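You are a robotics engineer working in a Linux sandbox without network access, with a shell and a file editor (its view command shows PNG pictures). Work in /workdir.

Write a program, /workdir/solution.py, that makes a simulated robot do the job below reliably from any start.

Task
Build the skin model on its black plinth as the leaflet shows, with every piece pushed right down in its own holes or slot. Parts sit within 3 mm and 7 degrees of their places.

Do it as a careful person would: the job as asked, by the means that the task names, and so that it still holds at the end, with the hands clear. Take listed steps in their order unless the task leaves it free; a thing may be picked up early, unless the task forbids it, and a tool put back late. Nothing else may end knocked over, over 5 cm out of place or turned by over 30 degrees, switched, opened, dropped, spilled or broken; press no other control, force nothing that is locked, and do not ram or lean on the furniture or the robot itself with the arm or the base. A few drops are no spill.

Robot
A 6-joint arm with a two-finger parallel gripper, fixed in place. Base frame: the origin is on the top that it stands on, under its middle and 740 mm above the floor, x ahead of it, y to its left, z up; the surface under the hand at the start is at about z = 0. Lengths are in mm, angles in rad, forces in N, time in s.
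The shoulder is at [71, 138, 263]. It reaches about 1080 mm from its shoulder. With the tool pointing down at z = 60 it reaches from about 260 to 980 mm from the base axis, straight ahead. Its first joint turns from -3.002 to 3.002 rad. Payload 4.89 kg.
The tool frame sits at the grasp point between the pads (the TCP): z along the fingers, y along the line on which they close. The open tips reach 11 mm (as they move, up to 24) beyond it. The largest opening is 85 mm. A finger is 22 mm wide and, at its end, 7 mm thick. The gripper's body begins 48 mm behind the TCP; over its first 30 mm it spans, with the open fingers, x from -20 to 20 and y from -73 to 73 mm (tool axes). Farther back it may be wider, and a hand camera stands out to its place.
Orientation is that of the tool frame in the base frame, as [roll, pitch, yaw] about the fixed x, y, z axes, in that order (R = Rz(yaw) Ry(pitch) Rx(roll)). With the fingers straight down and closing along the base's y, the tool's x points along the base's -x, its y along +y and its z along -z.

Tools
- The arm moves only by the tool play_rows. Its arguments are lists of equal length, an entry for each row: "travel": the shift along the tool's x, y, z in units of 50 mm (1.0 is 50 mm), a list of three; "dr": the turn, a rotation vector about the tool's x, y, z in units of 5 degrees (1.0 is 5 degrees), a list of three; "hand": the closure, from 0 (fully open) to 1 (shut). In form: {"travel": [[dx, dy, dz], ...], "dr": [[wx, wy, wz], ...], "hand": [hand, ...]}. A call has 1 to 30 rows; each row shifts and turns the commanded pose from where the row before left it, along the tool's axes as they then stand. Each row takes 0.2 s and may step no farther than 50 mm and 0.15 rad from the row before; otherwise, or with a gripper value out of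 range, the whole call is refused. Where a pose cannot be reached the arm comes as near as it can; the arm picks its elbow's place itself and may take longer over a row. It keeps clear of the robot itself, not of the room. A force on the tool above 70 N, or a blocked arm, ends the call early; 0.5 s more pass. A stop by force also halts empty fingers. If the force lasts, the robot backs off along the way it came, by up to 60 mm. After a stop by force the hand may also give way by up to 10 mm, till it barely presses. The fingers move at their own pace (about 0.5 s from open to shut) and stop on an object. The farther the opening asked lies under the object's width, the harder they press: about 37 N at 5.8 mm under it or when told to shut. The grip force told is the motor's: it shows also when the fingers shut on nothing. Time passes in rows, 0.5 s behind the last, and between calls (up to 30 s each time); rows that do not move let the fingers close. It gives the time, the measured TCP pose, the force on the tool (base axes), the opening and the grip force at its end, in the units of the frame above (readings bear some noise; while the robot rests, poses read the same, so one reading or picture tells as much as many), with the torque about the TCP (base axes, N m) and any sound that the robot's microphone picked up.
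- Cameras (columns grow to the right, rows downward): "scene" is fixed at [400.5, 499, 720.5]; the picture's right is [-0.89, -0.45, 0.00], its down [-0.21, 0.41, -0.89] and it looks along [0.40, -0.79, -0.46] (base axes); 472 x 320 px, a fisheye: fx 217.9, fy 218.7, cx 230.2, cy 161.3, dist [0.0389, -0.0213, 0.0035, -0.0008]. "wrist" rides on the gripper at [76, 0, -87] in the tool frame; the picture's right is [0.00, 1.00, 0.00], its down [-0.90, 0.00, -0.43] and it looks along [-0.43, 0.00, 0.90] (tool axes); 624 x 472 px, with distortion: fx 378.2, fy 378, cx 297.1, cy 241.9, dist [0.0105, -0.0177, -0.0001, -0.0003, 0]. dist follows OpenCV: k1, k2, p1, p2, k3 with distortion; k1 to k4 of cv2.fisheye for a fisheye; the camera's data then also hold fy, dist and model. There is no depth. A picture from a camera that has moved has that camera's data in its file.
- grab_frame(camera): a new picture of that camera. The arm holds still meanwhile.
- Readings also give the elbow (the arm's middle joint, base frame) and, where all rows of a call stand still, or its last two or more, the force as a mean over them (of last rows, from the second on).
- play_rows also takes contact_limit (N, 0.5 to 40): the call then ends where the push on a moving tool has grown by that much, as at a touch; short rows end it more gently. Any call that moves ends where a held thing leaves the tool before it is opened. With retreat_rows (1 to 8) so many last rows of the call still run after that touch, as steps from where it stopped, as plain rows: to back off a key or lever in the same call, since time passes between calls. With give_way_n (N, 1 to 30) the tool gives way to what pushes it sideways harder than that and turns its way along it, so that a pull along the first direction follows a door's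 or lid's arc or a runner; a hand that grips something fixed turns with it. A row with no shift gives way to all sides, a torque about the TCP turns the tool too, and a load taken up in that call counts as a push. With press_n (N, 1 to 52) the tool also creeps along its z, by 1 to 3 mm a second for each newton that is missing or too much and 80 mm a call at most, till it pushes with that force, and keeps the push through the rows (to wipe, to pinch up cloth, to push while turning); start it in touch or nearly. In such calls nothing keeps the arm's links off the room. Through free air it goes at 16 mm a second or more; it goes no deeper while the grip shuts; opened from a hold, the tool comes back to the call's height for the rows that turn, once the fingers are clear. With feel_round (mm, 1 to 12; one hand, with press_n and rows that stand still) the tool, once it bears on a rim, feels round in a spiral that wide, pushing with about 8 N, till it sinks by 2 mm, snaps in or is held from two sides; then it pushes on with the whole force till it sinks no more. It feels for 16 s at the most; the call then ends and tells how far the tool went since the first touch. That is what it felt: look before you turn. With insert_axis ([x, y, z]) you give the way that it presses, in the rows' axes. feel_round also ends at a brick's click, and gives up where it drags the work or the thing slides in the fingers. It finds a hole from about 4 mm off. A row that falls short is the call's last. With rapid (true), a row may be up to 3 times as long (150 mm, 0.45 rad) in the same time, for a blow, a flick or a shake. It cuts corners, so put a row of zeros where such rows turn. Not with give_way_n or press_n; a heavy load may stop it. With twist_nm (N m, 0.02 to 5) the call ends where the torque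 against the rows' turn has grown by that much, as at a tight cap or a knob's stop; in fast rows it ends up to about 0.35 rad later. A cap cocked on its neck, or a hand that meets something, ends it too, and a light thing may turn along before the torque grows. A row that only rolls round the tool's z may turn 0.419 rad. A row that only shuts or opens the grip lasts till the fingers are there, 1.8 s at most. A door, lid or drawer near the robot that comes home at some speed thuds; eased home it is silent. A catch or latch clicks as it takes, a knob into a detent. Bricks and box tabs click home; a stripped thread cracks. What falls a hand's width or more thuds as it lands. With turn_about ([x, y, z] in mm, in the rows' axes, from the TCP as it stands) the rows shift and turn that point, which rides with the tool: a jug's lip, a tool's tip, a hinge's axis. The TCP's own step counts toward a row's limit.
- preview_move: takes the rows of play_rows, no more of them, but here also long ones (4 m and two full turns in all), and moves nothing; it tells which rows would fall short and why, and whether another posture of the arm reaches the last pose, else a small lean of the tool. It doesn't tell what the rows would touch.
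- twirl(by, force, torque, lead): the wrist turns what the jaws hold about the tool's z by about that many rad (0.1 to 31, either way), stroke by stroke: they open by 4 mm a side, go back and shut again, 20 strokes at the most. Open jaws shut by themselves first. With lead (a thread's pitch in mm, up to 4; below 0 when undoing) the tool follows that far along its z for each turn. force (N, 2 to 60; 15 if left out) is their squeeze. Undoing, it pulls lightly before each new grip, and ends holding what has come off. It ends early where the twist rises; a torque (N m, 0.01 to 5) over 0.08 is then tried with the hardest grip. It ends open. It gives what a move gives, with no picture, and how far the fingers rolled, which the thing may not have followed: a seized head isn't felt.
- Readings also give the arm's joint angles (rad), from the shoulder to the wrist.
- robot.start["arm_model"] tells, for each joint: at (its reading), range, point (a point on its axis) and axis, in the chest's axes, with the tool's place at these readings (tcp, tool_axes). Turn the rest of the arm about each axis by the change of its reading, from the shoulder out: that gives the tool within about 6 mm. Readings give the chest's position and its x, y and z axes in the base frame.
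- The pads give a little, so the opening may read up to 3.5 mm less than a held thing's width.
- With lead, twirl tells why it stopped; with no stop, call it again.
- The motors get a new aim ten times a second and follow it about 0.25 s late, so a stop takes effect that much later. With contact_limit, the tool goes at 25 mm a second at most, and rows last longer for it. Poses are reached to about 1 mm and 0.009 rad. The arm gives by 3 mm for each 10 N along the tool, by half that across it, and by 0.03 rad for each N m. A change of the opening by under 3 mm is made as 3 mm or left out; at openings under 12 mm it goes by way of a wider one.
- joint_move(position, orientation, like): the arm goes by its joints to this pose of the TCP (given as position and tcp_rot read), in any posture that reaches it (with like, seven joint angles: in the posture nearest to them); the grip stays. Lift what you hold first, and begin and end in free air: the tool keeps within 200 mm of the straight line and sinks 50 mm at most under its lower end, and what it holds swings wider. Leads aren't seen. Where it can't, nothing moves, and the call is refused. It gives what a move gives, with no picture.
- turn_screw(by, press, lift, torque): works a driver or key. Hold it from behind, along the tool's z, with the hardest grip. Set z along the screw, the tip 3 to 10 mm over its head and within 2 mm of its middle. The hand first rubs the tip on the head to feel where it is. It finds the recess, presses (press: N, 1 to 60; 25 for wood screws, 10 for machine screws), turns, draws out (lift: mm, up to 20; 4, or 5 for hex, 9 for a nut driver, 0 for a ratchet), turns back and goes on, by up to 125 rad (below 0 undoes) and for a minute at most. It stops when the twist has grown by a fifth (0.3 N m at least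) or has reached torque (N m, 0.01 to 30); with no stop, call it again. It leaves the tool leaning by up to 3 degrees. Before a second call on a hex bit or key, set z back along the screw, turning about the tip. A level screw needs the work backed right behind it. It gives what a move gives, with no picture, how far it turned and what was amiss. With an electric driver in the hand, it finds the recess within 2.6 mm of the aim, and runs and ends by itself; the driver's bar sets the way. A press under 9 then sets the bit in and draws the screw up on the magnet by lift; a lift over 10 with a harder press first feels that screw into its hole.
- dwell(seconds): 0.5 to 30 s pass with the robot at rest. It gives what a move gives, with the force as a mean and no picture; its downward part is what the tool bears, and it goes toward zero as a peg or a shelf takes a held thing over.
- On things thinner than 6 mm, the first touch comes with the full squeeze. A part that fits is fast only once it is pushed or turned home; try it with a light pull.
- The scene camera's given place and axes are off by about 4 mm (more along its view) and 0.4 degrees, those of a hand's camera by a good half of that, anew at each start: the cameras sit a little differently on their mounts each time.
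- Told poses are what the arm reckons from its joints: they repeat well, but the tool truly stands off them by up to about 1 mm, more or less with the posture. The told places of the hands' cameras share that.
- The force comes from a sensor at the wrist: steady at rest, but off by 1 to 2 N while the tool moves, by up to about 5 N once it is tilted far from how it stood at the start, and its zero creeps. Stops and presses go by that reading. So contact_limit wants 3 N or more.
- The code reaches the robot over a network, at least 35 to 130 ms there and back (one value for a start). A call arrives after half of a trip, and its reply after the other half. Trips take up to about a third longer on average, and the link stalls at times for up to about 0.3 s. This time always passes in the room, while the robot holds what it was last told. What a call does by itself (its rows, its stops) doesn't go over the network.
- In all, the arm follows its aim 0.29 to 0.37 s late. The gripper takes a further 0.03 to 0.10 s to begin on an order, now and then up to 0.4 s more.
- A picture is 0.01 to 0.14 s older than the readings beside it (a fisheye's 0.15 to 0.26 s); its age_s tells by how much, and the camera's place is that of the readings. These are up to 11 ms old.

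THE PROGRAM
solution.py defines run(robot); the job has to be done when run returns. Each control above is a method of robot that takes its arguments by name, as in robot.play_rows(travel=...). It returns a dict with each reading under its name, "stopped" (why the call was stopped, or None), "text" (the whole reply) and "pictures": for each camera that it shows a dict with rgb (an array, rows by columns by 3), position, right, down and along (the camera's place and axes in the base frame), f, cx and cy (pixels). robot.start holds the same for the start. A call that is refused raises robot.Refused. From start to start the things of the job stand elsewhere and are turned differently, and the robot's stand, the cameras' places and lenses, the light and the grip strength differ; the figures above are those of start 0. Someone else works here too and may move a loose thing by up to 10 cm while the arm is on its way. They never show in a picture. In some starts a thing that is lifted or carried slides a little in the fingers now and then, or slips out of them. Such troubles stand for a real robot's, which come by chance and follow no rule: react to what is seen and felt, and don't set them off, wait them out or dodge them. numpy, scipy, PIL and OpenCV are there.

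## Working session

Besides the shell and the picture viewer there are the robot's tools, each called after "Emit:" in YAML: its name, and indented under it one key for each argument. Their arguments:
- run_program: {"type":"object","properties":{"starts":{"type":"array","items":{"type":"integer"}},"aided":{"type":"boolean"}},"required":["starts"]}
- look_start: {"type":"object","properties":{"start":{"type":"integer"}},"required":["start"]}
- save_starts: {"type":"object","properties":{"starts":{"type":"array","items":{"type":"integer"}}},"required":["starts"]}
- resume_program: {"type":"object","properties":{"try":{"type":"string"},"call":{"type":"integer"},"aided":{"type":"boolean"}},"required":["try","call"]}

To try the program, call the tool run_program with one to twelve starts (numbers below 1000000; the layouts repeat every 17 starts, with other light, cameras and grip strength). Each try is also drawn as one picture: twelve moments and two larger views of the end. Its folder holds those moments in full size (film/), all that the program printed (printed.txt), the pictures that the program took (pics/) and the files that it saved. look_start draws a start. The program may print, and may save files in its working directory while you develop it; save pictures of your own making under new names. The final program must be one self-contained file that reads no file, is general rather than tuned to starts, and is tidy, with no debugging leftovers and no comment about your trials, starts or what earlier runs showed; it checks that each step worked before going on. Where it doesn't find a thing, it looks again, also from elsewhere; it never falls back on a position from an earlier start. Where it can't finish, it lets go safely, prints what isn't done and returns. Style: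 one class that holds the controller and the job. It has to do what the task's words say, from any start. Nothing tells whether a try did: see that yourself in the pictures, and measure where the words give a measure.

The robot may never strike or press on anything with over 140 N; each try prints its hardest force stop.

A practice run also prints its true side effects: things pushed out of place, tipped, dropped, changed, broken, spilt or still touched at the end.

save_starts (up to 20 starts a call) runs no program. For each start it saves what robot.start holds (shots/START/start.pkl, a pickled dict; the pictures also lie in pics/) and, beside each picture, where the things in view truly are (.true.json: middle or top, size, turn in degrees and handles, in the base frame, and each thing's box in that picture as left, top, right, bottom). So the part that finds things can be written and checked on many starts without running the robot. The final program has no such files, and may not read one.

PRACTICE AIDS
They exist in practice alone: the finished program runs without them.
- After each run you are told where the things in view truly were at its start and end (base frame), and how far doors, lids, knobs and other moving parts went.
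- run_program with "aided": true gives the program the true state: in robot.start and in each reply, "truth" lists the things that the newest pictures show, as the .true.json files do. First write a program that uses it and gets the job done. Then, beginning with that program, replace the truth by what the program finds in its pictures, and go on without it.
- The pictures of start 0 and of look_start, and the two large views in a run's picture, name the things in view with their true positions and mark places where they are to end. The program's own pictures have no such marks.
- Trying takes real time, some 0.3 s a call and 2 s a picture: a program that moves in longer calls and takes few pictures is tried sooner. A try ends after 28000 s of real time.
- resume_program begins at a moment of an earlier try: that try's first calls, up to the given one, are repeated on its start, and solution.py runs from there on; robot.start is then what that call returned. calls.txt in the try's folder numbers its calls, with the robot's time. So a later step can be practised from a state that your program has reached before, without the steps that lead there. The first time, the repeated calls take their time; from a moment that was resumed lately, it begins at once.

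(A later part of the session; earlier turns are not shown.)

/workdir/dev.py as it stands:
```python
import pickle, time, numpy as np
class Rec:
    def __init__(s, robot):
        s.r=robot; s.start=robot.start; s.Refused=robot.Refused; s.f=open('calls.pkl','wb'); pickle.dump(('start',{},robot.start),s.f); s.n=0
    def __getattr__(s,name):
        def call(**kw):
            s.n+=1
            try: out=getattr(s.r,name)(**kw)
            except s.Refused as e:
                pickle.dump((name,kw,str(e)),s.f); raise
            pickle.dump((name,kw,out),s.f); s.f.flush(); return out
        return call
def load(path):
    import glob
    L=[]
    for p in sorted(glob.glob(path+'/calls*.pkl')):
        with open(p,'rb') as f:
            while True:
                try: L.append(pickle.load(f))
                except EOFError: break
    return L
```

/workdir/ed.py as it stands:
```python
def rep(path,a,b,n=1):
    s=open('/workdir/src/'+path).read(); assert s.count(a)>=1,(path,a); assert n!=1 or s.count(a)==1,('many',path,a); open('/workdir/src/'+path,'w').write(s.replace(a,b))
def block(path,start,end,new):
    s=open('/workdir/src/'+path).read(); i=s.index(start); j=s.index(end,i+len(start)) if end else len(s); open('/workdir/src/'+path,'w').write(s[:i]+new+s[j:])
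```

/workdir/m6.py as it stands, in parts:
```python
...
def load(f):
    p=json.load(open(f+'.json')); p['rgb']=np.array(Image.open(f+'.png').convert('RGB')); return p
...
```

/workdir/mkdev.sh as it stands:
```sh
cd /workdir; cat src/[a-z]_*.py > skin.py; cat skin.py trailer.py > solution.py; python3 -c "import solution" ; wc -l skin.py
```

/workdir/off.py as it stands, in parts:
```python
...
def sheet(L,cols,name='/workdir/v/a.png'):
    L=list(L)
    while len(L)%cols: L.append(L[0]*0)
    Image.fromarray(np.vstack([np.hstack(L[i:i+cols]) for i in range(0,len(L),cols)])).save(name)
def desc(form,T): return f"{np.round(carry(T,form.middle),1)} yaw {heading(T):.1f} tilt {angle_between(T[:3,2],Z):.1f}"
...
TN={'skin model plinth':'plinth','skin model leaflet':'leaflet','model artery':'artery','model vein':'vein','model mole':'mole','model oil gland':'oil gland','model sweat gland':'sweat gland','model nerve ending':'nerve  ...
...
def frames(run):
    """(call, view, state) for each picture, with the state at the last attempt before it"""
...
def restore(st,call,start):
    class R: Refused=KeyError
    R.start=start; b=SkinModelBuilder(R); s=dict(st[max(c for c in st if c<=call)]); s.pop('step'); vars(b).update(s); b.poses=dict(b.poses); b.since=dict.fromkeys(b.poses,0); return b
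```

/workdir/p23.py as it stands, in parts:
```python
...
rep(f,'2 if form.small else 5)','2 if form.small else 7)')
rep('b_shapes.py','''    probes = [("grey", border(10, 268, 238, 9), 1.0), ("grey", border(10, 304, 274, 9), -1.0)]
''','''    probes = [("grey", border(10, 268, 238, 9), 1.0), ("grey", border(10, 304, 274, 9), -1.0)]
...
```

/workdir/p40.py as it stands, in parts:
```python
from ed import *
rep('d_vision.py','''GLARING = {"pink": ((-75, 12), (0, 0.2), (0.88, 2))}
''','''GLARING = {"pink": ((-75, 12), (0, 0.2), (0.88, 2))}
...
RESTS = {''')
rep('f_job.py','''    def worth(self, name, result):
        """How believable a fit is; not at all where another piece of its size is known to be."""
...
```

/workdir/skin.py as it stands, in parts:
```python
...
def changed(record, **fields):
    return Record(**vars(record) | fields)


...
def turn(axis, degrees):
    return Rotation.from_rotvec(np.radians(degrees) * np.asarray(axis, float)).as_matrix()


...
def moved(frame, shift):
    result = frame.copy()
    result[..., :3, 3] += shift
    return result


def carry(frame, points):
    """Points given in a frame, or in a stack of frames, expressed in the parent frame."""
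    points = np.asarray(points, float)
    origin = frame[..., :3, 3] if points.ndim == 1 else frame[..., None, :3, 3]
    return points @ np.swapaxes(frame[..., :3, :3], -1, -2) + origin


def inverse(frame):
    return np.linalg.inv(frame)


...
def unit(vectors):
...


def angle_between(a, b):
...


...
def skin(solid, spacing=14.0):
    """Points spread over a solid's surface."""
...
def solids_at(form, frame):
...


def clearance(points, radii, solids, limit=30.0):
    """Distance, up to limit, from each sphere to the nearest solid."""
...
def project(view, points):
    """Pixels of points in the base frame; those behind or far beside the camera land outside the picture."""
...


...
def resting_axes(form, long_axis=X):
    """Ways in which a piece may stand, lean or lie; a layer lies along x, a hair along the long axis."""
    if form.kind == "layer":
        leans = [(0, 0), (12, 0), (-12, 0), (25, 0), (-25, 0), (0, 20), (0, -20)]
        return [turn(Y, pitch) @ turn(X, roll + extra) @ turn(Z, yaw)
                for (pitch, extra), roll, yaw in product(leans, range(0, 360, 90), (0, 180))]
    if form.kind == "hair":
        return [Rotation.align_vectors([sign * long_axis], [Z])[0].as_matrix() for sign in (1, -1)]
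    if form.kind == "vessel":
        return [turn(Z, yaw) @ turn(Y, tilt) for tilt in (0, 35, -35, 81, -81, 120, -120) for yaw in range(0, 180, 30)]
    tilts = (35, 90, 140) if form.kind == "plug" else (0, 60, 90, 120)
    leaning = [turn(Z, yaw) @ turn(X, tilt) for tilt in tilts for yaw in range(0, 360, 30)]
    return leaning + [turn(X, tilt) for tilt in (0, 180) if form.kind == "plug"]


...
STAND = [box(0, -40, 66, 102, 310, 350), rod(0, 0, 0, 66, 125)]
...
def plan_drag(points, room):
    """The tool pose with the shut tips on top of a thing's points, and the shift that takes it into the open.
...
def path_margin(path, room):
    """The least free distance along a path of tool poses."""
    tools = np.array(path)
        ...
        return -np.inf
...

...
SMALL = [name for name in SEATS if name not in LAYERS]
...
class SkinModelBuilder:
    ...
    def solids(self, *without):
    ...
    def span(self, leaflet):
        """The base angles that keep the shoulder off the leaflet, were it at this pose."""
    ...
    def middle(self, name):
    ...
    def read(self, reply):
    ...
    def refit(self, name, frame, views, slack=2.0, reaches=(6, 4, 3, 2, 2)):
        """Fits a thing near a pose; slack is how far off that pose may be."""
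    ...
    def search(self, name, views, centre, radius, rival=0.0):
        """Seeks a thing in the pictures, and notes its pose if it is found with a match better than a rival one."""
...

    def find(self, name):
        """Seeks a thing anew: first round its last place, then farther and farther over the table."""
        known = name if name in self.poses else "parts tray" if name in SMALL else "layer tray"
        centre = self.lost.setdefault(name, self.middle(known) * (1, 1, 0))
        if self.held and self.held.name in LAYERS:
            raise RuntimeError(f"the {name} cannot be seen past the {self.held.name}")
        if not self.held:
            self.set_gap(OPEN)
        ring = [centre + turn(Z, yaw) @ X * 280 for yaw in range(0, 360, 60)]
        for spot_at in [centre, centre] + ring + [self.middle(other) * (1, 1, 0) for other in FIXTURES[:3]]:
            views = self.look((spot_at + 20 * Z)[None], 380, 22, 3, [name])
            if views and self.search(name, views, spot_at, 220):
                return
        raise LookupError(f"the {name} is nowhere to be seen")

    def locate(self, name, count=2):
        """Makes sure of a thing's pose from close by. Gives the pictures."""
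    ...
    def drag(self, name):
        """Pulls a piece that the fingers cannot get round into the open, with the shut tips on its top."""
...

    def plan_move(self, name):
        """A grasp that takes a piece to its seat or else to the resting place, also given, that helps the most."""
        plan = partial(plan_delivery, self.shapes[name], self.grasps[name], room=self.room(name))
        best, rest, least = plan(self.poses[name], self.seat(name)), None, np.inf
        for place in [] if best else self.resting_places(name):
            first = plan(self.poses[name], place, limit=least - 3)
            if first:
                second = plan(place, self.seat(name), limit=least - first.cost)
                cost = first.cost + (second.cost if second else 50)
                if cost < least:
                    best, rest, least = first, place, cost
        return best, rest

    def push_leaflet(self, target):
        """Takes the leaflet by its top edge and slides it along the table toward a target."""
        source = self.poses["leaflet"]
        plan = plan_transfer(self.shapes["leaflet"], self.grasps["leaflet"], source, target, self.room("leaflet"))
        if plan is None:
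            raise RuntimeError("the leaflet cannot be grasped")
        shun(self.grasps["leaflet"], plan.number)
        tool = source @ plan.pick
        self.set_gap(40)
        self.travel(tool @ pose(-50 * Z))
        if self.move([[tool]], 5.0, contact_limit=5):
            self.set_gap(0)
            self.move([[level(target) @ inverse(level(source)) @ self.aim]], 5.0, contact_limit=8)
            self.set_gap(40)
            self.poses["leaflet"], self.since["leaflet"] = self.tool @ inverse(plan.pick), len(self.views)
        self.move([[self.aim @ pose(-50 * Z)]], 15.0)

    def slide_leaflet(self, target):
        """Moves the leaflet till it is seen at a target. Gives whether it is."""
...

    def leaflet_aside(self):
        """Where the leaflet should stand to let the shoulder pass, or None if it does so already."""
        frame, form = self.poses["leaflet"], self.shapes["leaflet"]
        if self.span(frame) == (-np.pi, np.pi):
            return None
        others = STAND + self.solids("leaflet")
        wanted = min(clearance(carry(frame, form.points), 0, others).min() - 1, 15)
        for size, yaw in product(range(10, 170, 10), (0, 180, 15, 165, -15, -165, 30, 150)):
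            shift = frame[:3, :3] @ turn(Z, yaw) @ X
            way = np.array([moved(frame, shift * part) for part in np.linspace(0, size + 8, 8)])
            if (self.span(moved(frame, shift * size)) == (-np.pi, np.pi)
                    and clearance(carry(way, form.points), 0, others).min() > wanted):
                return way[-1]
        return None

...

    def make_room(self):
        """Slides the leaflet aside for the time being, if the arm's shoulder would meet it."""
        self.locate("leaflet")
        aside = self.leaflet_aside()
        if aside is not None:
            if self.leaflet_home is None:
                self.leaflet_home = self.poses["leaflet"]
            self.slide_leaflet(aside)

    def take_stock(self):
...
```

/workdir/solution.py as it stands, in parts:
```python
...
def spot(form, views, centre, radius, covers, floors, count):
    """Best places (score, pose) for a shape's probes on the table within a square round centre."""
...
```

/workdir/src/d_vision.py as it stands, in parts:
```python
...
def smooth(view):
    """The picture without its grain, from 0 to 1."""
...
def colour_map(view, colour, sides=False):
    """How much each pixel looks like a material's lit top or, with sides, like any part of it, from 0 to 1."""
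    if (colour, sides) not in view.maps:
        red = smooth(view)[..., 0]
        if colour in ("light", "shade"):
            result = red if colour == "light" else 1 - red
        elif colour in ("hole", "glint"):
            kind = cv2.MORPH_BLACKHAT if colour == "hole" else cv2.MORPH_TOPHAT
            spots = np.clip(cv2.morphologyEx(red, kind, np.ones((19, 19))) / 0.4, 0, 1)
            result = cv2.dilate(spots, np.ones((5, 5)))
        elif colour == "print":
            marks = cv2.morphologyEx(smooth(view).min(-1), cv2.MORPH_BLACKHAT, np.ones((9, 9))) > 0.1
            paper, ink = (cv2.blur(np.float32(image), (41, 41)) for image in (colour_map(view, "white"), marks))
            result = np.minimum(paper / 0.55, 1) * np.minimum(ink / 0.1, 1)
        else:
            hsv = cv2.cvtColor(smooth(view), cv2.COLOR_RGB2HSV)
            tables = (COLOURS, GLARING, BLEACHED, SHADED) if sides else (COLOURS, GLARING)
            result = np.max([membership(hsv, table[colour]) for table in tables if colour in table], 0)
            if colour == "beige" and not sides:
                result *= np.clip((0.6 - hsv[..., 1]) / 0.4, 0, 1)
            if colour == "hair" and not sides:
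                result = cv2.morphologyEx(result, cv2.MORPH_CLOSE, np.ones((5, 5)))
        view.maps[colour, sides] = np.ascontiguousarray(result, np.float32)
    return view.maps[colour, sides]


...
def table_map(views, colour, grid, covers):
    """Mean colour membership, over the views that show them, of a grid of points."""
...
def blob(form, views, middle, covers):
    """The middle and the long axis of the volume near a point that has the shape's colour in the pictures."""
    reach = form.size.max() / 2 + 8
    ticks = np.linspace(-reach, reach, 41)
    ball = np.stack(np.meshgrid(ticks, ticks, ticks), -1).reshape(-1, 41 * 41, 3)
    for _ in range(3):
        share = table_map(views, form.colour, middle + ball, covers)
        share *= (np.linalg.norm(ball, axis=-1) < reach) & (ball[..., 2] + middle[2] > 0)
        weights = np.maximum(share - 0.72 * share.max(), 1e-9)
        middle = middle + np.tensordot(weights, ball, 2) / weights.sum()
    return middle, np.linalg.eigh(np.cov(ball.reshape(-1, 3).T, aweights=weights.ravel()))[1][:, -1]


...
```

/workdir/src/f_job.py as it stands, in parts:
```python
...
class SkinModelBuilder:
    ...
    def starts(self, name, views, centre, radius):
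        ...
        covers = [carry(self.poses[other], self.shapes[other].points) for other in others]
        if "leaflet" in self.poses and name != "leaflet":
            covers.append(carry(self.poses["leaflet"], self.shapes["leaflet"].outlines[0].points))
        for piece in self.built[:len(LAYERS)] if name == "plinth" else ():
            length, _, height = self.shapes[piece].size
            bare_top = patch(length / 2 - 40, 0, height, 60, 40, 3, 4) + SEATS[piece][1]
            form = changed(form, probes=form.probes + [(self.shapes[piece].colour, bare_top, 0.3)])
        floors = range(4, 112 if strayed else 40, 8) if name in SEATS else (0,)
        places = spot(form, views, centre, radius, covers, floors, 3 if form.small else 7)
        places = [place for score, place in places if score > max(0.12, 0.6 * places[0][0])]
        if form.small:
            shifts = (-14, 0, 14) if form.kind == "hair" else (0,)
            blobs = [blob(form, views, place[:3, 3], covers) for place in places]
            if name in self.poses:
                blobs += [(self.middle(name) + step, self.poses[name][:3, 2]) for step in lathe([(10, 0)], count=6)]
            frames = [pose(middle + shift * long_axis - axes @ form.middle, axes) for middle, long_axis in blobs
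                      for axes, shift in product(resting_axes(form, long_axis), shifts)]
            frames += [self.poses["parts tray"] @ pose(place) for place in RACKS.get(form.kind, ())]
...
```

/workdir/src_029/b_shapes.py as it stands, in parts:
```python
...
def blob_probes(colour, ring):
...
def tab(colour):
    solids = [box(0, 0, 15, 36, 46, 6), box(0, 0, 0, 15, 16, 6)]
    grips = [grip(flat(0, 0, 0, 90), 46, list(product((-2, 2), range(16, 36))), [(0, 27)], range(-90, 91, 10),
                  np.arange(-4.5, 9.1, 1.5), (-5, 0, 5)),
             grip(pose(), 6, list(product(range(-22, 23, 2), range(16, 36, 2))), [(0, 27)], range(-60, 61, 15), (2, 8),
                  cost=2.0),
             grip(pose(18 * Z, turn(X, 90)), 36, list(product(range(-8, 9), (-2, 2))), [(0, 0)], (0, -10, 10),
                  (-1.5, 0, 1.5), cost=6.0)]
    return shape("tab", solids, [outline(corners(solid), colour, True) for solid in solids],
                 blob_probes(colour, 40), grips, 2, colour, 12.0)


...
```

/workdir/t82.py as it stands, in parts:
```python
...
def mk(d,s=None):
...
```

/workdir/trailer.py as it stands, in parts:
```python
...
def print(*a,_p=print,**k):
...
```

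View /workdir/v/a.png

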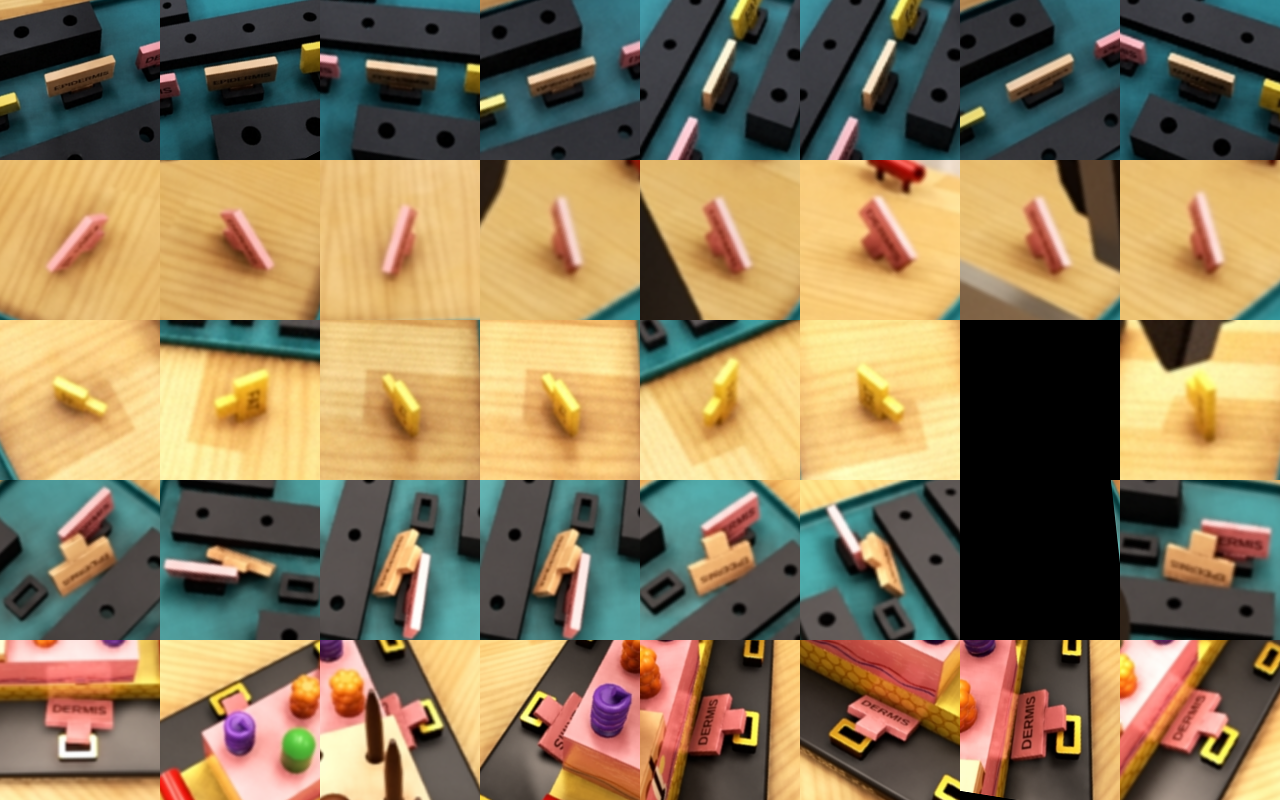

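```bash
cd /workdir && cat > p41.py <<'E'
from ed import *
rep('d_vision.py','''    tilts = (35, 90, 140) if form.kind == "plug" else (0, 60, 90, 120)
    leaning = [turn(Z, yaw) @ turn(X, tilt) for tilt in tilts for yaw in range(0, 360, 30)]
    return leaning + [turn(X, tilt) for tilt in (0, 180) if form.kind == "plug"]
''','''    if form.kind == "tab":
        tilts = [turn(X, tilt) for tilt in (0, 60, 90, 120, 150)] + [turn(Y, tilt) for tilt in (43, 90, 180)]
        return [turn(Z, yaw) @ tilt for tilt in tilts for yaw in range(0, 360, 30)]
    leaning = [turn(Z, yaw) @ turn(X, tilt) for tilt in (35, 90, 140) for yaw in range(0, 360, 30)]
    return leaning + [turn(X, tilt) for tilt in (0, 180)]
''')
rep('f_job.py','''            if views and self.search(name, views, spot_at, 220):
                return
''','''            if views and name in SMALL and np.linalg.norm(self.middle("parts tray") - spot_at) < 160:
                self.follow_tray(views)
            if views and self.search(name, views, spot_at, 220):
                return
''')
rep('f_job.py','''    def find(self, name):
''','''    def follow_tray(self, views):
        """Sees whether the parts tray has been moved; the pieces in it have then gone along."""
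        before = self.poses["parts tray"]
        rival = self.refit("parts tray", before, views, 0.1, (2,)).match
        if self.search("parts tray", views, before[:3, 3], 120, rival + 0.1):
            for name in set(SMALL) & set(self.poses) - set(self.built):
                if np.all(np.abs(carry(inverse(before), self.middle(name))) < self.shapes["parts tray"].size[0] / 2):
                    self.poses[name] = self.poses["parts tray"] @ inverse(before) @ self.poses[name]
                    self.since[name] = views[0].number

    def find(self, name):
''')
rep('f_job.py','''    def plan_move(self, name):
        """A grasp that takes a piece to its seat or else to the resting place, also given, that helps the most."""
        plan = partial(plan_delivery, self.shapes[name], self.grasps[name], room=self.room(name))
''','''    def plan_move(self, name, *without):
        """A grasp that takes a piece to its seat or else to the resting place, also given, that helps the most."""
        plan = partial(plan_delivery, self.shapes[name], self.grasps[name], room=self.room(name, *without))
''')
rep('f_job.py','''    def leaflet_aside(self):
        """Where the leaflet should stand to let the shoulder pass, or None if it does so already."""
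        frame, form = self.poses["leaflet"], self.shapes["leaflet"]
        if self.span(frame) == (-np.pi, np.pi):
            return None
''','''    def lets_pass(self, leaflet, tools):
        """Whether the leaflet, were it at this pose, would let the shoulder turn and the arm reach some tool poses."""
        room = changed(self.room(), solids=solids_at(self.shapes["leaflet"], leaflet), span=self.span(leaflet))
        return room.span == (-np.pi, np.pi) and all(path_margin([tool], room) > 14 for tool in tools)

    def leaflet_aside(self, tools):
        """Where the leaflet should stand to let the arm pass, or None if it does so already or has nowhere to go."""
        frame, form = self.poses["leaflet"], self.shapes["leaflet"]
        if self.lets_pass(frame, tools):
            return None
''')
rep('f_job.py','''            if (self.span(moved(frame, shift * size)) == (-np.pi, np.pi)
''','''            if (self.lets_pass(moved(frame, shift * size), tools)
''')
rep('f_job.py','''        if plan is None:
            self.drag(name)
            return
''','''        if plan is None:
            unhindered, _ = self.plan_move(name, "leaflet")
            if not (unhindered and self.make_room(self.poses[name] @ unhindered.pick)):
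                self.drag(name)
            return
''')
rep('f_job.py','''    def make_room(self):
        """Slides the leaflet aside for the time being, if the arm's shoulder would meet it."""
        self.locate("leaflet")
        aside = self.leaflet_aside()
        if aside is not None:
            if self.leaflet_home is None:
                self.leaflet_home = self.poses["leaflet"]
            self.slide_leaflet(aside)
''','''    def make_room(self, *tools):
        """Slides the leaflet aside for the time being, if the arm would meet it. Gives whether that was done."""
        self.locate("leaflet")
        aside = self.leaflet_aside(tools)
        if aside is None:
            return False
        if self.leaflet_home is None:
            self.leaflet_home = self.poses["leaflet"]
        return self.slide_leaflet(aside)
''')
E
python3 p41.py && sh mkdev.sh && cp final_candidate_029.py solution.py; awk 'length>120' skin.py
cat > t89.py <<'E'
from off import *
st=pickle.load(open('runs/034_start2015/states.pkl','rb')); start=pickle.load(open('shots/9/start.pkl','rb'))
b=restore(st,200,start); n='artery'; t=time.time()
p,rest=b.plan_move(n,'leaflet'); print(p.cost,rest is None,time.time()-t)
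a=b.leaflet_aside([b.poses[n]@p.pick]); print(b.leaflet_home[:3,3],b.poses['leaflet'][:3,3],None if a is None else a[:3,3],time.time()-t)
if a is not None:
    b.poses['leaflet']=a; p,rest=b.plan_move(n); print(p and p.cost)
for run,n,c0,c1 in (('034_start2013','epidermis tab',765,771),('034_start2013','epidermis tab',772,776),('034_start2015','dermis tab',723,729),('034_start2015','dermis tab',730,735),('034_start2017','fat tab',919,925),('034_start2017','fat tab',926,930),('034_start2018','epidermis tab',659,665),('034_start2018','epidermis tab',666,670),('034_start2018','epidermis tab',671,676)):
    V,st,start=frames(run); vs=[v for v in V if c0<=v.call<=c1]; b=restore(st,c0,start); b.views=V; b.since[n]=0
    tt=[t for v in V if c0<=v.call<c0+45 for t in v.truth if TN.get(t['name'])==n][0]
    A=sum(np.eye(3)-np.outer(d,d) for d in [v.tool[:3,:3]@unit(np.array([-.25,0,1])) for v in vs]); B=sum((np.eye(3)-np.outer(d,d))@v.camera[:3,3] for v,d in [(v,v.tool[:3,:3]@unit(np.array([-.25,0,1]))) for v in vs]); c=np.linalg.solve(A,B)*(1,1,0)
    t=time.time(); m0=b.middle('parts tray')
    if np.linalg.norm(m0-c)<160: b.follow_tray(vs)
    ok=b.search(n,vs,c,220)
    print(run,c0,c,'tray',b.middle('parts tray')-m0,ok and desc(b.shapes[n],b.poses[n]),'true',tt['centre'],tt['tilt'],round(time.time()-t))
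    if ok: p,rest=b.plan_move(n); print('    plan',p and p.cost,rest is not None)
E
python3 t89.py
```

```text
1813 skin.py
12.105485415082672 True 0.05621600151062012
[355.81 178.77  -0.57] [434.09 251.94  -0.29] [469.86 283.94  -0.28] 1.2410924434661865
12.91609824762838
034_start2013 765 [746.21 194.37   0.  ] tray [-27.34 -20.91  -0.15] [716.5 173.6  21. ] yaw 48.4 tilt 0.5 true [716.0, 174.0, 22.0] 0 12
    plan 2.283411358398089 False
034_start2013 772 [745.7  197.13   0.  ] tray [-27.52 -20.99  -0.12] [716.4 173.5  21.1] yaw 48.4 tilt 0.8 true [716.0, 174.0, 22.0] 0 13
    plan 2.267819088504934 False
034_start2015 723 [832.04 279.28   0.  ] tray [0. 0. 0.] [894.6 301.4  17.8] yaw -161.9 tilt 41.1 true [894.0, 303.0, 18.0] 41 3
    plan 5.758966505815726 False
034_start2015 730 [693.48 519.49   0.  ] tray [0. 0. 0.] False true [894.0, 303.0, 18.0] 41 2
034_start2017 919 [ 359.95 -345.83    0.  ] tray [0. 0. 0.] False true [402.0, -294.0, 23.0] 90 4
034_start2017 926 [ 359.83 -345.75    0.  ] tray [0. 0. 0.] False true [402.0, -294.0, 23.0] 90 4
034_start2018 659 [695.18 204.96   0.  ] tray [0. 0. 0.] False true [747.0, 255.0, 21.0] 146 4
034_start2018 666 [696.02 205.31   0.  ] tray [0. 0. 0.] False true [747.0, 255.0, 21.0] 146 4
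034_start2018 671 [975.21 204.52   0.  ] tray [0. 0. 0.] False true [747.0, 255.0, 21.0] 146 3
```

```bash
cd /workdir && cat > t90.py <<'E'
# cache dropped-tab search cases
from off import *
import glob,re
cases=[]
for f in sorted(glob.glob('runs/*/dev.txt')):
    run=f.split('/')[1]; txt=open(f).read()
    hits=re.findall(r'\[(\d+)\] INJECT (\w+ tab)',txt)
    if not hits: continue
    try: V,st,start=frames(run)
    except Exception as e: print(run,e); continue
    if min(st)>5: print(run,'resumed'); off_=min(st)
    else: off_=0
    for c,n in hits:
        c=int(c); ends=[int(x) for x in re.findall(r'\[(\d+)\] search '+n,txt) if int(x)>c][:8]
        for e in ends:
            vs=[v for v in V if c<v.call+off_<=e][-3:]
            if len(vs)<3: continue
            D=[v.tool[:3,:3]@unit(np.array([-.25,0,1])) for v in vs]
            c3=np.linalg.solve(sum(np.eye(3)-np.outer(d,d) for d in D),sum((np.eye(3)-np.outer(d,d))@v.camera[:3,3] for v,d in zip(vs,D)))
            tt=[t for v in vs for t in v.truth or [] if TN.get(t['name'])==n]
            if not tt or abs(c3[2]-20)>12 or np.abs(np.array(tt[0]['centre'])-c3)[:2].max()>200 or min(np.linalg.norm(v.camera[:3,3]-c3) for v in vs)<350: continue
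            s=st[max(k for k in st if k<=e)]
            cases.append(dict(run=run,call=e,name=n,views=vs,centre=c3*(1,1,0),true=tt[0],state=s,start={k:v for k,v in start.items() if k!='pictures'}))
            if sum(x['run']==run and x['name']==n for x in cases)>=3: break
for i,c in enumerate(cases): pickle.dump(c,open(f'v/droptab_{i:02d}.pkl','wb'))
print(len(cases))
E
python3 t90.py
cat > t91.py <<'E'
from t82 import *
from multiprocessing import Pool
import skin
def one(f):
    d=pickle.load(open(f,'rb')); b=mk(d); n=d['name']; b.since[n]=0; b.poses.pop(n,None); P=[]
    sp=spot
    def spy(*a): P.extend(sp(*a)); return P
    skin.spot=spy
    ok=b.search(n,d['views'],d['centre'],220); t=np.array(d['true']['centre'])
    return f"{f[-6:-4]} {d['run']} {d['call']} {n} tilt {d['true']['tilt']} z {t[2]} -> "+(f"err {np.linalg.norm(b.middle(n)-t):.1f} tilt {angle_between(b.poses[n][:3,2],Z):.0f}" if ok else 'NONE')+' spots '+' '.join(f'{s:.2f}@{np.linalg.norm(p[:2,3]-t[:2]):.0f}' for s,p in P)
if __name__=='__main__':
    for l in Pool(2).imap(one,sorted(glob.glob('v/droptab_*.pkl'))): print(l,flush=True)
E
OMP_NUM_THREADS=1 python3 t91.py
```

```text
29
00 024_start45 862 fat tab tilt 77 z 7.0 -> err 0.8 tilt 78 spots 1.00@9 1.00@36 0.42@73
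01 024_start50 559 epidermis tab tilt 73 z 28.0 -> NONE spots 0.59@315 0.51@223 0.49@220
02 024_start50 565 epidermis tab tilt 73 z 28.0 -> NONE spots 0.72@306 0.57@225 0.53@209
03 024_start56 933 fat tab tilt 111 z 27.0 -> err 0.6 tilt 108 spots 1.00@7 0.99@37 0.86@58
04 024_start56 955 fat tab tilt 90 z 21.0 -> err 0.9 tilt 90 spots 1.00@10 0.75@41 0.73@41
05 024_start56 977 fat tab tilt 76 z 12.0 -> err 0.5 tilt 77 spots 0.91@11 0.84@275 0.82@207
06 024_start59 787 dermis tab tilt 90 z 3.0 -> err 0.9 tilt 90 spots 1.00@17 0.91@21 0.50@55
07 024_start59 809 dermis tab tilt 90 z 3.0 -> err 0.2 tilt 90 spots 1.00@11 0.50@55 0.50@61
08 024_start61 670 dermis tab tilt 68 z 28.0 -> err 0.6 tilt 68 spots 1.00@28 1.00@11 0.63@26
09 034_start2013 1021 epidermis tab tilt 74 z 13.0 -> NONE spots 0.82@226 0.68@182 0.59@191
10 034_start2013 1043 epidermis tab tilt 74 z 13.0 -> NONE spots 0.95@238 0.93@277 0.92@245
11 034_start2013 1065 epidermis tab tilt 73 z 14.0 -> err 225.8 tilt 130 spots 1.00@225 0.96@253 0.95@226
12 034_start2013 1189 dermis tab tilt 0 z 18.0 -> err 0.9 tilt 0 spots 0.60@2 0.29@41 0.21@36
13 034_start2013 1244 fat tab tilt 90 z 3.0 -> err 0.3 tilt 90 spots 0.97@20 0.82@77 0.80@47
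14 034_start2015 705 dermis tab tilt 41 z 18.0 -> err 339.9 tilt 12 spots 0.98@321 0.64@8 0.59@320
15 034_start2015 729 dermis tab tilt 41 z 18.0 -> err 1.7 tilt 41 spots 0.62@6 0.29@42 0.25@36
16 034_start2015 863 fat tab tilt 0 z 18.0 -> NONE spots 0.95@91 0.90@154 0.69@14
17 034_start2015 868 fat tab tilt 0 z 18.0 -> NONE spots 0.80@154 0.75@10 0.64@199
18 034_start2017 826 epidermis tab tilt 90 z 3.0 -> err 0.4 tilt 90 spots 0.75@13 0.73@251 0.71@350
19 034_start2017 865 epidermis tab tilt 0 z 36.0 -> err 0.9 tilt 2 spots 0.84@5 0.71@253 0.60@172
20 034_start2017 925 fat tab tilt 90 z 23.0 -> NONE spots 0.93@104 0.93@189 0.87@219
21 034_start2017 930 fat tab tilt 90 z 23.0 -> NONE spots 0.93@268 0.91@193 0.89@131
22 034_start2017 942 fat tab tilt 90 z 23.0 -> NONE spots 0.92@97 0.90@104 0.89@9
23 034_start2018 665 epidermis tab tilt 146 z 21.0 -> NONE spots 0.86@211 0.81@279 0.78@246
24 034_start2018 670 epidermis tab tilt 146 z 21.0 -> NONE spots 0.95@238 0.93@269 0.92@273
25 034_start2018 682 epidermis tab tilt 146 z 21.0 -> NONE spots 0.78@188 0.65@491 0.64@389
26 034_start2018 766 dermis tab tilt 116 z 29.0 -> err 1.3 tilt 117 spots 0.95@6 0.61@33 0.13@40
27 034_start2018 788 dermis tab tilt 114 z 28.0 -> err 1.4 tilt 116 spots 0.93@12 0.43@24 0.30@48
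28 034_start2018 810 dermis tab tilt 114 z 28.0 -> err 2.9 tilt 106 spots 0.97@7 0.43@45 0.42@29
```

```bash
cd /workdir && cp -r src src_034 && cat > p42.py <<'E'
from ed import *
rep('d_vision.py','''        elif colour == "print":
''','''        elif colour.endswith(" speck"):
            unlike = np.linalg.norm(smooth(view) - cv2.medianBlur(view.rgb, 71) / 255, axis=-1)
            result = colour_map(view, colour.split()[0], True) * np.clip((unlike - 0.06) / 0.14, 0, 1)
        elif colour == "print":
''')
rep('d_vision.py','share = table_map(views, form.colour, middle','share = table_map(views, form.probes[0][0], middle')
rep('b_shapes.py','blob_probes(colour, 40), grips, 2','blob_probes(f"{colour} speck", 40), grips, 2')
E
python3 p42.py && sh mkdev.sh && cp final_candidate_029.py solution.py; OMP_NUM_THREADS=1 python3 t91.py
```

```text
1816 skin.py
00 024_start45 862 fat tab tilt 77 z 7.0 -> err 0.9 tilt 78 spots 1.00@10 0.99@44 0.79@70
01 024_start50 559 epidermis tab tilt 73 z 28.0 -> err 1.7 tilt 72 spots 0.97@173 0.93@189 0.90@28
02 024_start50 565 epidermis tab tilt 73 z 28.0 -> NONE spots 0.97@171 0.94@184 0.90@168
03 024_start56 933 fat tab tilt 111 z 27.0 -> err 0.5 tilt 108 spots 1.00@9 0.99@38 0.86@58
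04 024_start56 955 fat tab tilt 90 z 21.0 -> err 0.9 tilt 90 spots 0.99@10 0.80@35 0.77@26
05 024_start56 977 fat tab tilt 76 z 12.0 -> NONE spots 0.93@18 0.83@70 0.79@57
06 024_start59 787 dermis tab tilt 90 z 3.0 -> err 0.9 tilt 90 spots 1.00@4 0.50@72 0.50@49
07 024_start59 809 dermis tab tilt 90 z 3.0 -> err 0.2 tilt 90 spots 1.00@3 0.86@295 0.50@42
08 024_start61 670 dermis tab tilt 68 z 28.0 -> err 0.6 tilt 68 spots 0.98@13 0.67@24 0.50@77
09 034_start2013 1021 epidermis tab tilt 74 z 13.0 -> err 0.2 tilt 73 spots 1.00@314 1.00@6 1.00@309
10 034_start2013 1043 epidermis tab tilt 74 z 13.0 -> err 0.5 tilt 73 spots 1.00@4 0.98@234 0.96@228
11 034_start2013 1065 epidermis tab tilt 73 z 14.0 -> err 1.7 tilt 71 spots 1.00@219 1.00@11 0.99@214
12 034_start2013 1189 dermis tab tilt 0 z 18.0 -> err 1.0 tilt 0 spots 0.83@2 0.42@41 0.34@36
13 034_start2013 1244 fat tab tilt 90 z 3.0 -> err 0.3 tilt 90 spots 0.96@8 0.83@59 0.82@77
14 034_start2015 705 dermis tab tilt 41 z 18.0 -> err 1.6 tilt 41 spots 0.98@4 0.95@319 0.89@325
15 034_start2015 729 dermis tab tilt 41 z 18.0 -> err 1.7 tilt 41 spots 0.81@5 0.43@172 0.39@272
16 034_start2015 863 fat tab tilt 0 z 18.0 -> err 1.2 tilt 7 spots 0.99@141 0.95@78 0.95@1
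17 034_start2015 868 fat tab tilt 0 z 18.0 -> err 1.7 tilt 0 spots 0.92@10 0.88@130 0.82@168
18 034_start2017 826 epidermis tab tilt 90 z 3.0 -> NONE spots 0.99@288 0.98@249 0.95@224
19 034_start2017 865 epidermis tab tilt 0 z 36.0 -> err 0.9 tilt 2 spots 0.96@190 0.96@112 0.95@223
20 034_start2017 925 fat tab tilt 90 z 23.0 -> NONE spots 0.95@186 0.94@123 0.93@134
21 034_start2017 930 fat tab tilt 90 z 23.0 -> NONE spots 0.98@146 0.96@194 0.93@188
22 034_start2017 942 fat tab tilt 90 z 23.0 -> NONE spots 0.90@7 0.87@53 0.81@32
23 034_start2018 665 epidermis tab tilt 146 z 21.0 -> err 1.2 tilt 146 spots 1.00@12 1.00@339 0.99@302
24 034_start2018 670 epidermis tab tilt 146 z 21.0 -> err 1.4 tilt 146 spots 1.00@266 1.00@9 0.99@259
25 034_start2018 682 epidermis tab tilt 146 z 21.0 -> err 0.9 tilt 146 spots 1.00@9 1.00@31 0.99@296
26 034_start2018 766 dermis tab tilt 116 z 29.0 -> err 1.2 tilt 117 spots 0.97@13 0.81@24 0.42@58
27 034_start2018 788 dermis tab tilt 114 z 28.0 -> err 1.4 tilt 116 spots 0.92@2 0.42@288 0.39@39
28 034_start2018 810 dermis tab tilt 114 z 28.0 -> err 1.4 tilt 115 spots 0.97@7 0.49@41 0.45@285
```

```bash
cd /workdir && cat > t92.py <<'E'
from t82 import *
L=[]
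for k in sys.argv[1:]:
    d=pickle.load(open(f'v/droptab_{k}.pkl','rb')); b=mk(d); v=d['views'][0]; form=b.shapes[d['name']]
    m=(colour_map(v,form.probes[0][0])*255).astype(np.uint8); m=np.dstack([m]*3); im=v.rgb.copy()
    u=tuple(project(v,np.array(d['true']['centre'])).astype(int).tolist()); cv2.circle(m,u,30,(255,0,0),2)
    L+=[cv2.resize(x,None,fx=.5,fy=.5,interpolation=cv2.INTER_AREA) for x in (im,m)]
sheet(L,4)
E
python3 t92.py 02 05 18 20 22 23
```

```text
(no output)
```

View /workdir/v/a.png

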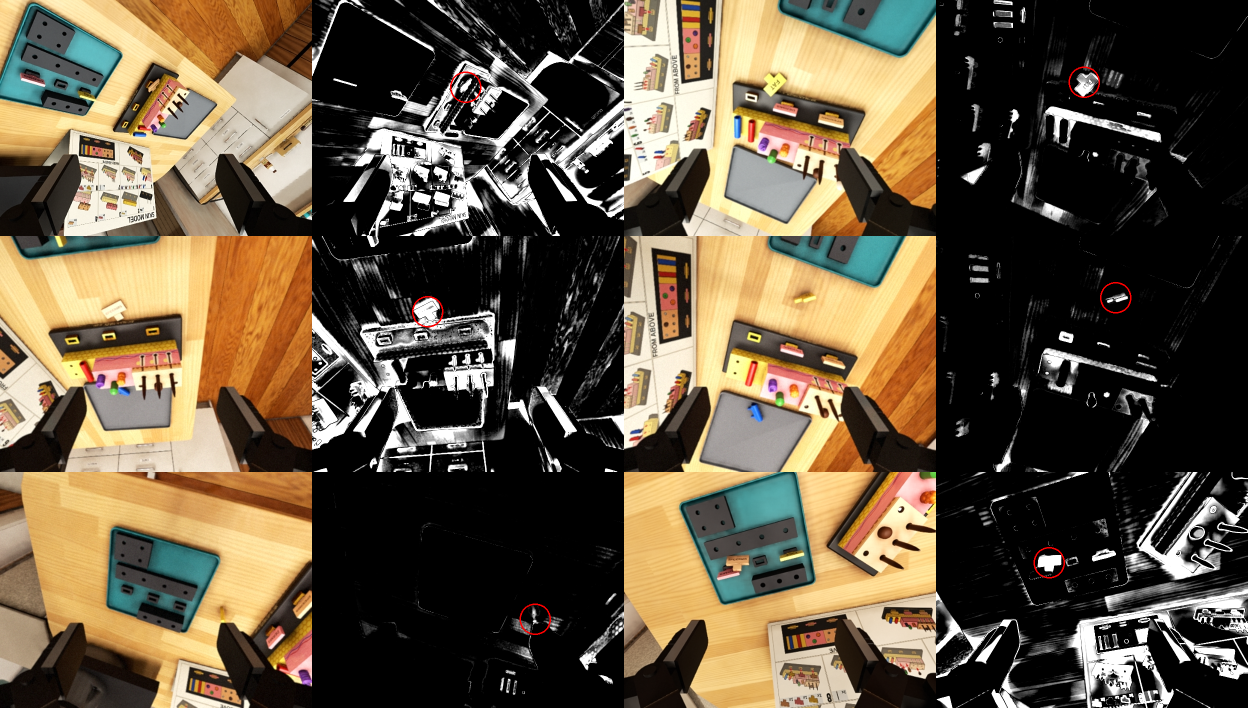

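```bash
cd /workdir && cat > p43.py <<'E'
from ed import *
rep('f_job.py','''        places = spot(form, views, centre, radius, covers, floors, 3 if form.small else 7)
''','''        count = 10 if strayed and form.kind == "tab" else 3 if form.small else 7
        places = spot(form, views, centre, radius, covers, floors, count)
''')
E
python3 p43.py && sh mkdev.sh && cp final_candidate_029.py solution.py; time OMP_NUM_THREADS=1 python3 t91.py | grep -v -E 'err [01]\.'; OMP_NUM_THREADS=1 timeout 450 python3 t85.py | sed -E 's/\[[^]]*False\]//g' | grep -E 'err|True|done'
```

```text
1817 skin.py
02 024_start50 565 epidermis tab tilt 73 z 28.0 -> err 2.3 tilt 71 spots 0.97@171 0.94@184 0.90@168 0.90@183 0.89@27 0.88@129 0.87@95 0.86@191 0.86@181 0.86@213
05 024_start56 977 fat tab tilt 76 z 12.0 -> NONE spots 0.93@18 0.83@70 0.79@57 0.71@272 0.66@238 0.54@22 0.51@53 0.47@184 0.40@94 0.39@175
18 034_start2017 826 epidermis tab tilt 90 z 3.0 -> NONE spots 0.99@288 0.98@249 0.95@224 0.94@172 0.93@150 0.92@261 0.90@301 0.89@278 0.89@166 0.89@202
20 034_start2017 925 fat tab tilt 90 z 23.0 -> NONE spots 0.95@186 0.94@123 0.93@134 0.92@302 0.83@251 0.77@4 0.72@230 0.61@181 0.55@252 0.52@142
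22 034_start2017 942 fat tab tilt 90 z 23.0 -> NONE spots 0.90@7 0.87@53 0.81@32 0.76@149 0.64@61 0.60@43 0.54@90 0.48@113 0.48@118 0.46@66
028_start1028 dermis tab err 2.0
028_start1024 dermis tab err 2.7
028_start1019 dermis tab err 2.1    
025_start1003 [epi at epi z4 tilt4 wrong=True]                
024_start59 dermis tab err 2.0      
real	2m0.369s
user	3m57.047s
sys	0m0.478s
```

```bash
cd /workdir && cat > t93.py <<'E'
from off import *
import glob
from multiprocessing import Pool
def one(run):
    st=pickle.load(open(f'runs/{run}/states.pkl','rb')); lay=int(run.split('start')[1])%17; start=pickle.load(open(f'shots/{lay}/start.pkl','rb')); out=[]; N=0; L=0
    b=restore(st,max(st),start)
    for n in SMALL[:6]:
        ks=[k for k in st if st[k]['step']=='advance '+n]
        if not ks: continue
        s=st[ks[0]]
        for yaw in range(0,360,45):
          for dist in (100,):
            b.poses=dict(s['poses']); b.built=list(s['built']); form=b.shapes[n]
            P=carry(b.poses[n],form.points)
            if P[:,2].min()>2.5 : continue
            T=moved(b.poses[n],turn(Z,yaw+10)@X*dist)
            if clearance(carry(T,form.points),0,STAND+b.solids(n)).min()<8: continue
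            b.poses[n]=T; N+=1
            p,rest=b.plan_move(n)
            if p: continue
            u,_=b.plan_move(n,'leaflet'); a=u and b.leaflet_aside([T@u.pick])
            if u and a is not None:
                b.poses['leaflet']=a; p,rest=b.plan_move(n)
                if p: L+=1; continue
            d=plan_drag(carry(T,form.points),b.room(n))[0] is not None
            out.append(f"{n} {desc(form,T)} noleaf {bool(u)} aside {a is not None} drag {d}")
    return run,lay,N,L,out
if __name__=='__main__':
    runs={}
    for f in sorted(glob.glob('runs/02[568]*/states.pkl')):
        run=f.split('/')[1]
        if 'is built' in open(f'runs/{run}/printed.txt').read(): runs[int(run.split('start')[1])%17]=run
    for run,lay,N,L,out in Pool(2).imap(one,runs.values()):
        print(run,lay,N,'byleaflet',L,flush=True)
        for o in out: print('    ',o)
E
OMP_NUM_THREADS=1 timeout 570 python3 t93.py
```

```text
028_start1021 1 7 byleaflet 0
028_start1022 2 11 byleaflet 0
028_start1023 3 15 byleaflet 0
028_start1024 4 14 byleaflet 5
028_start1025 5 5 byleaflet 0
028_start1026 6 8 byleaflet 0
025_start1010 7 10 byleaflet 3
026_start1013 10 14 byleaflet 3
026_start1015 12 15 byleaflet 0
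026_start1016 13 21 byleaflet 0
026_start1017 14 15 byleaflet 4
026_start1018 15 10 byleaflet 1
028_start1019 16 13 byleaflet 0
028_start1028 8 11 byleaflet 0
```

```bash
cd /workdir && sh mkdev.sh
```

```text
1817 skin.py
```

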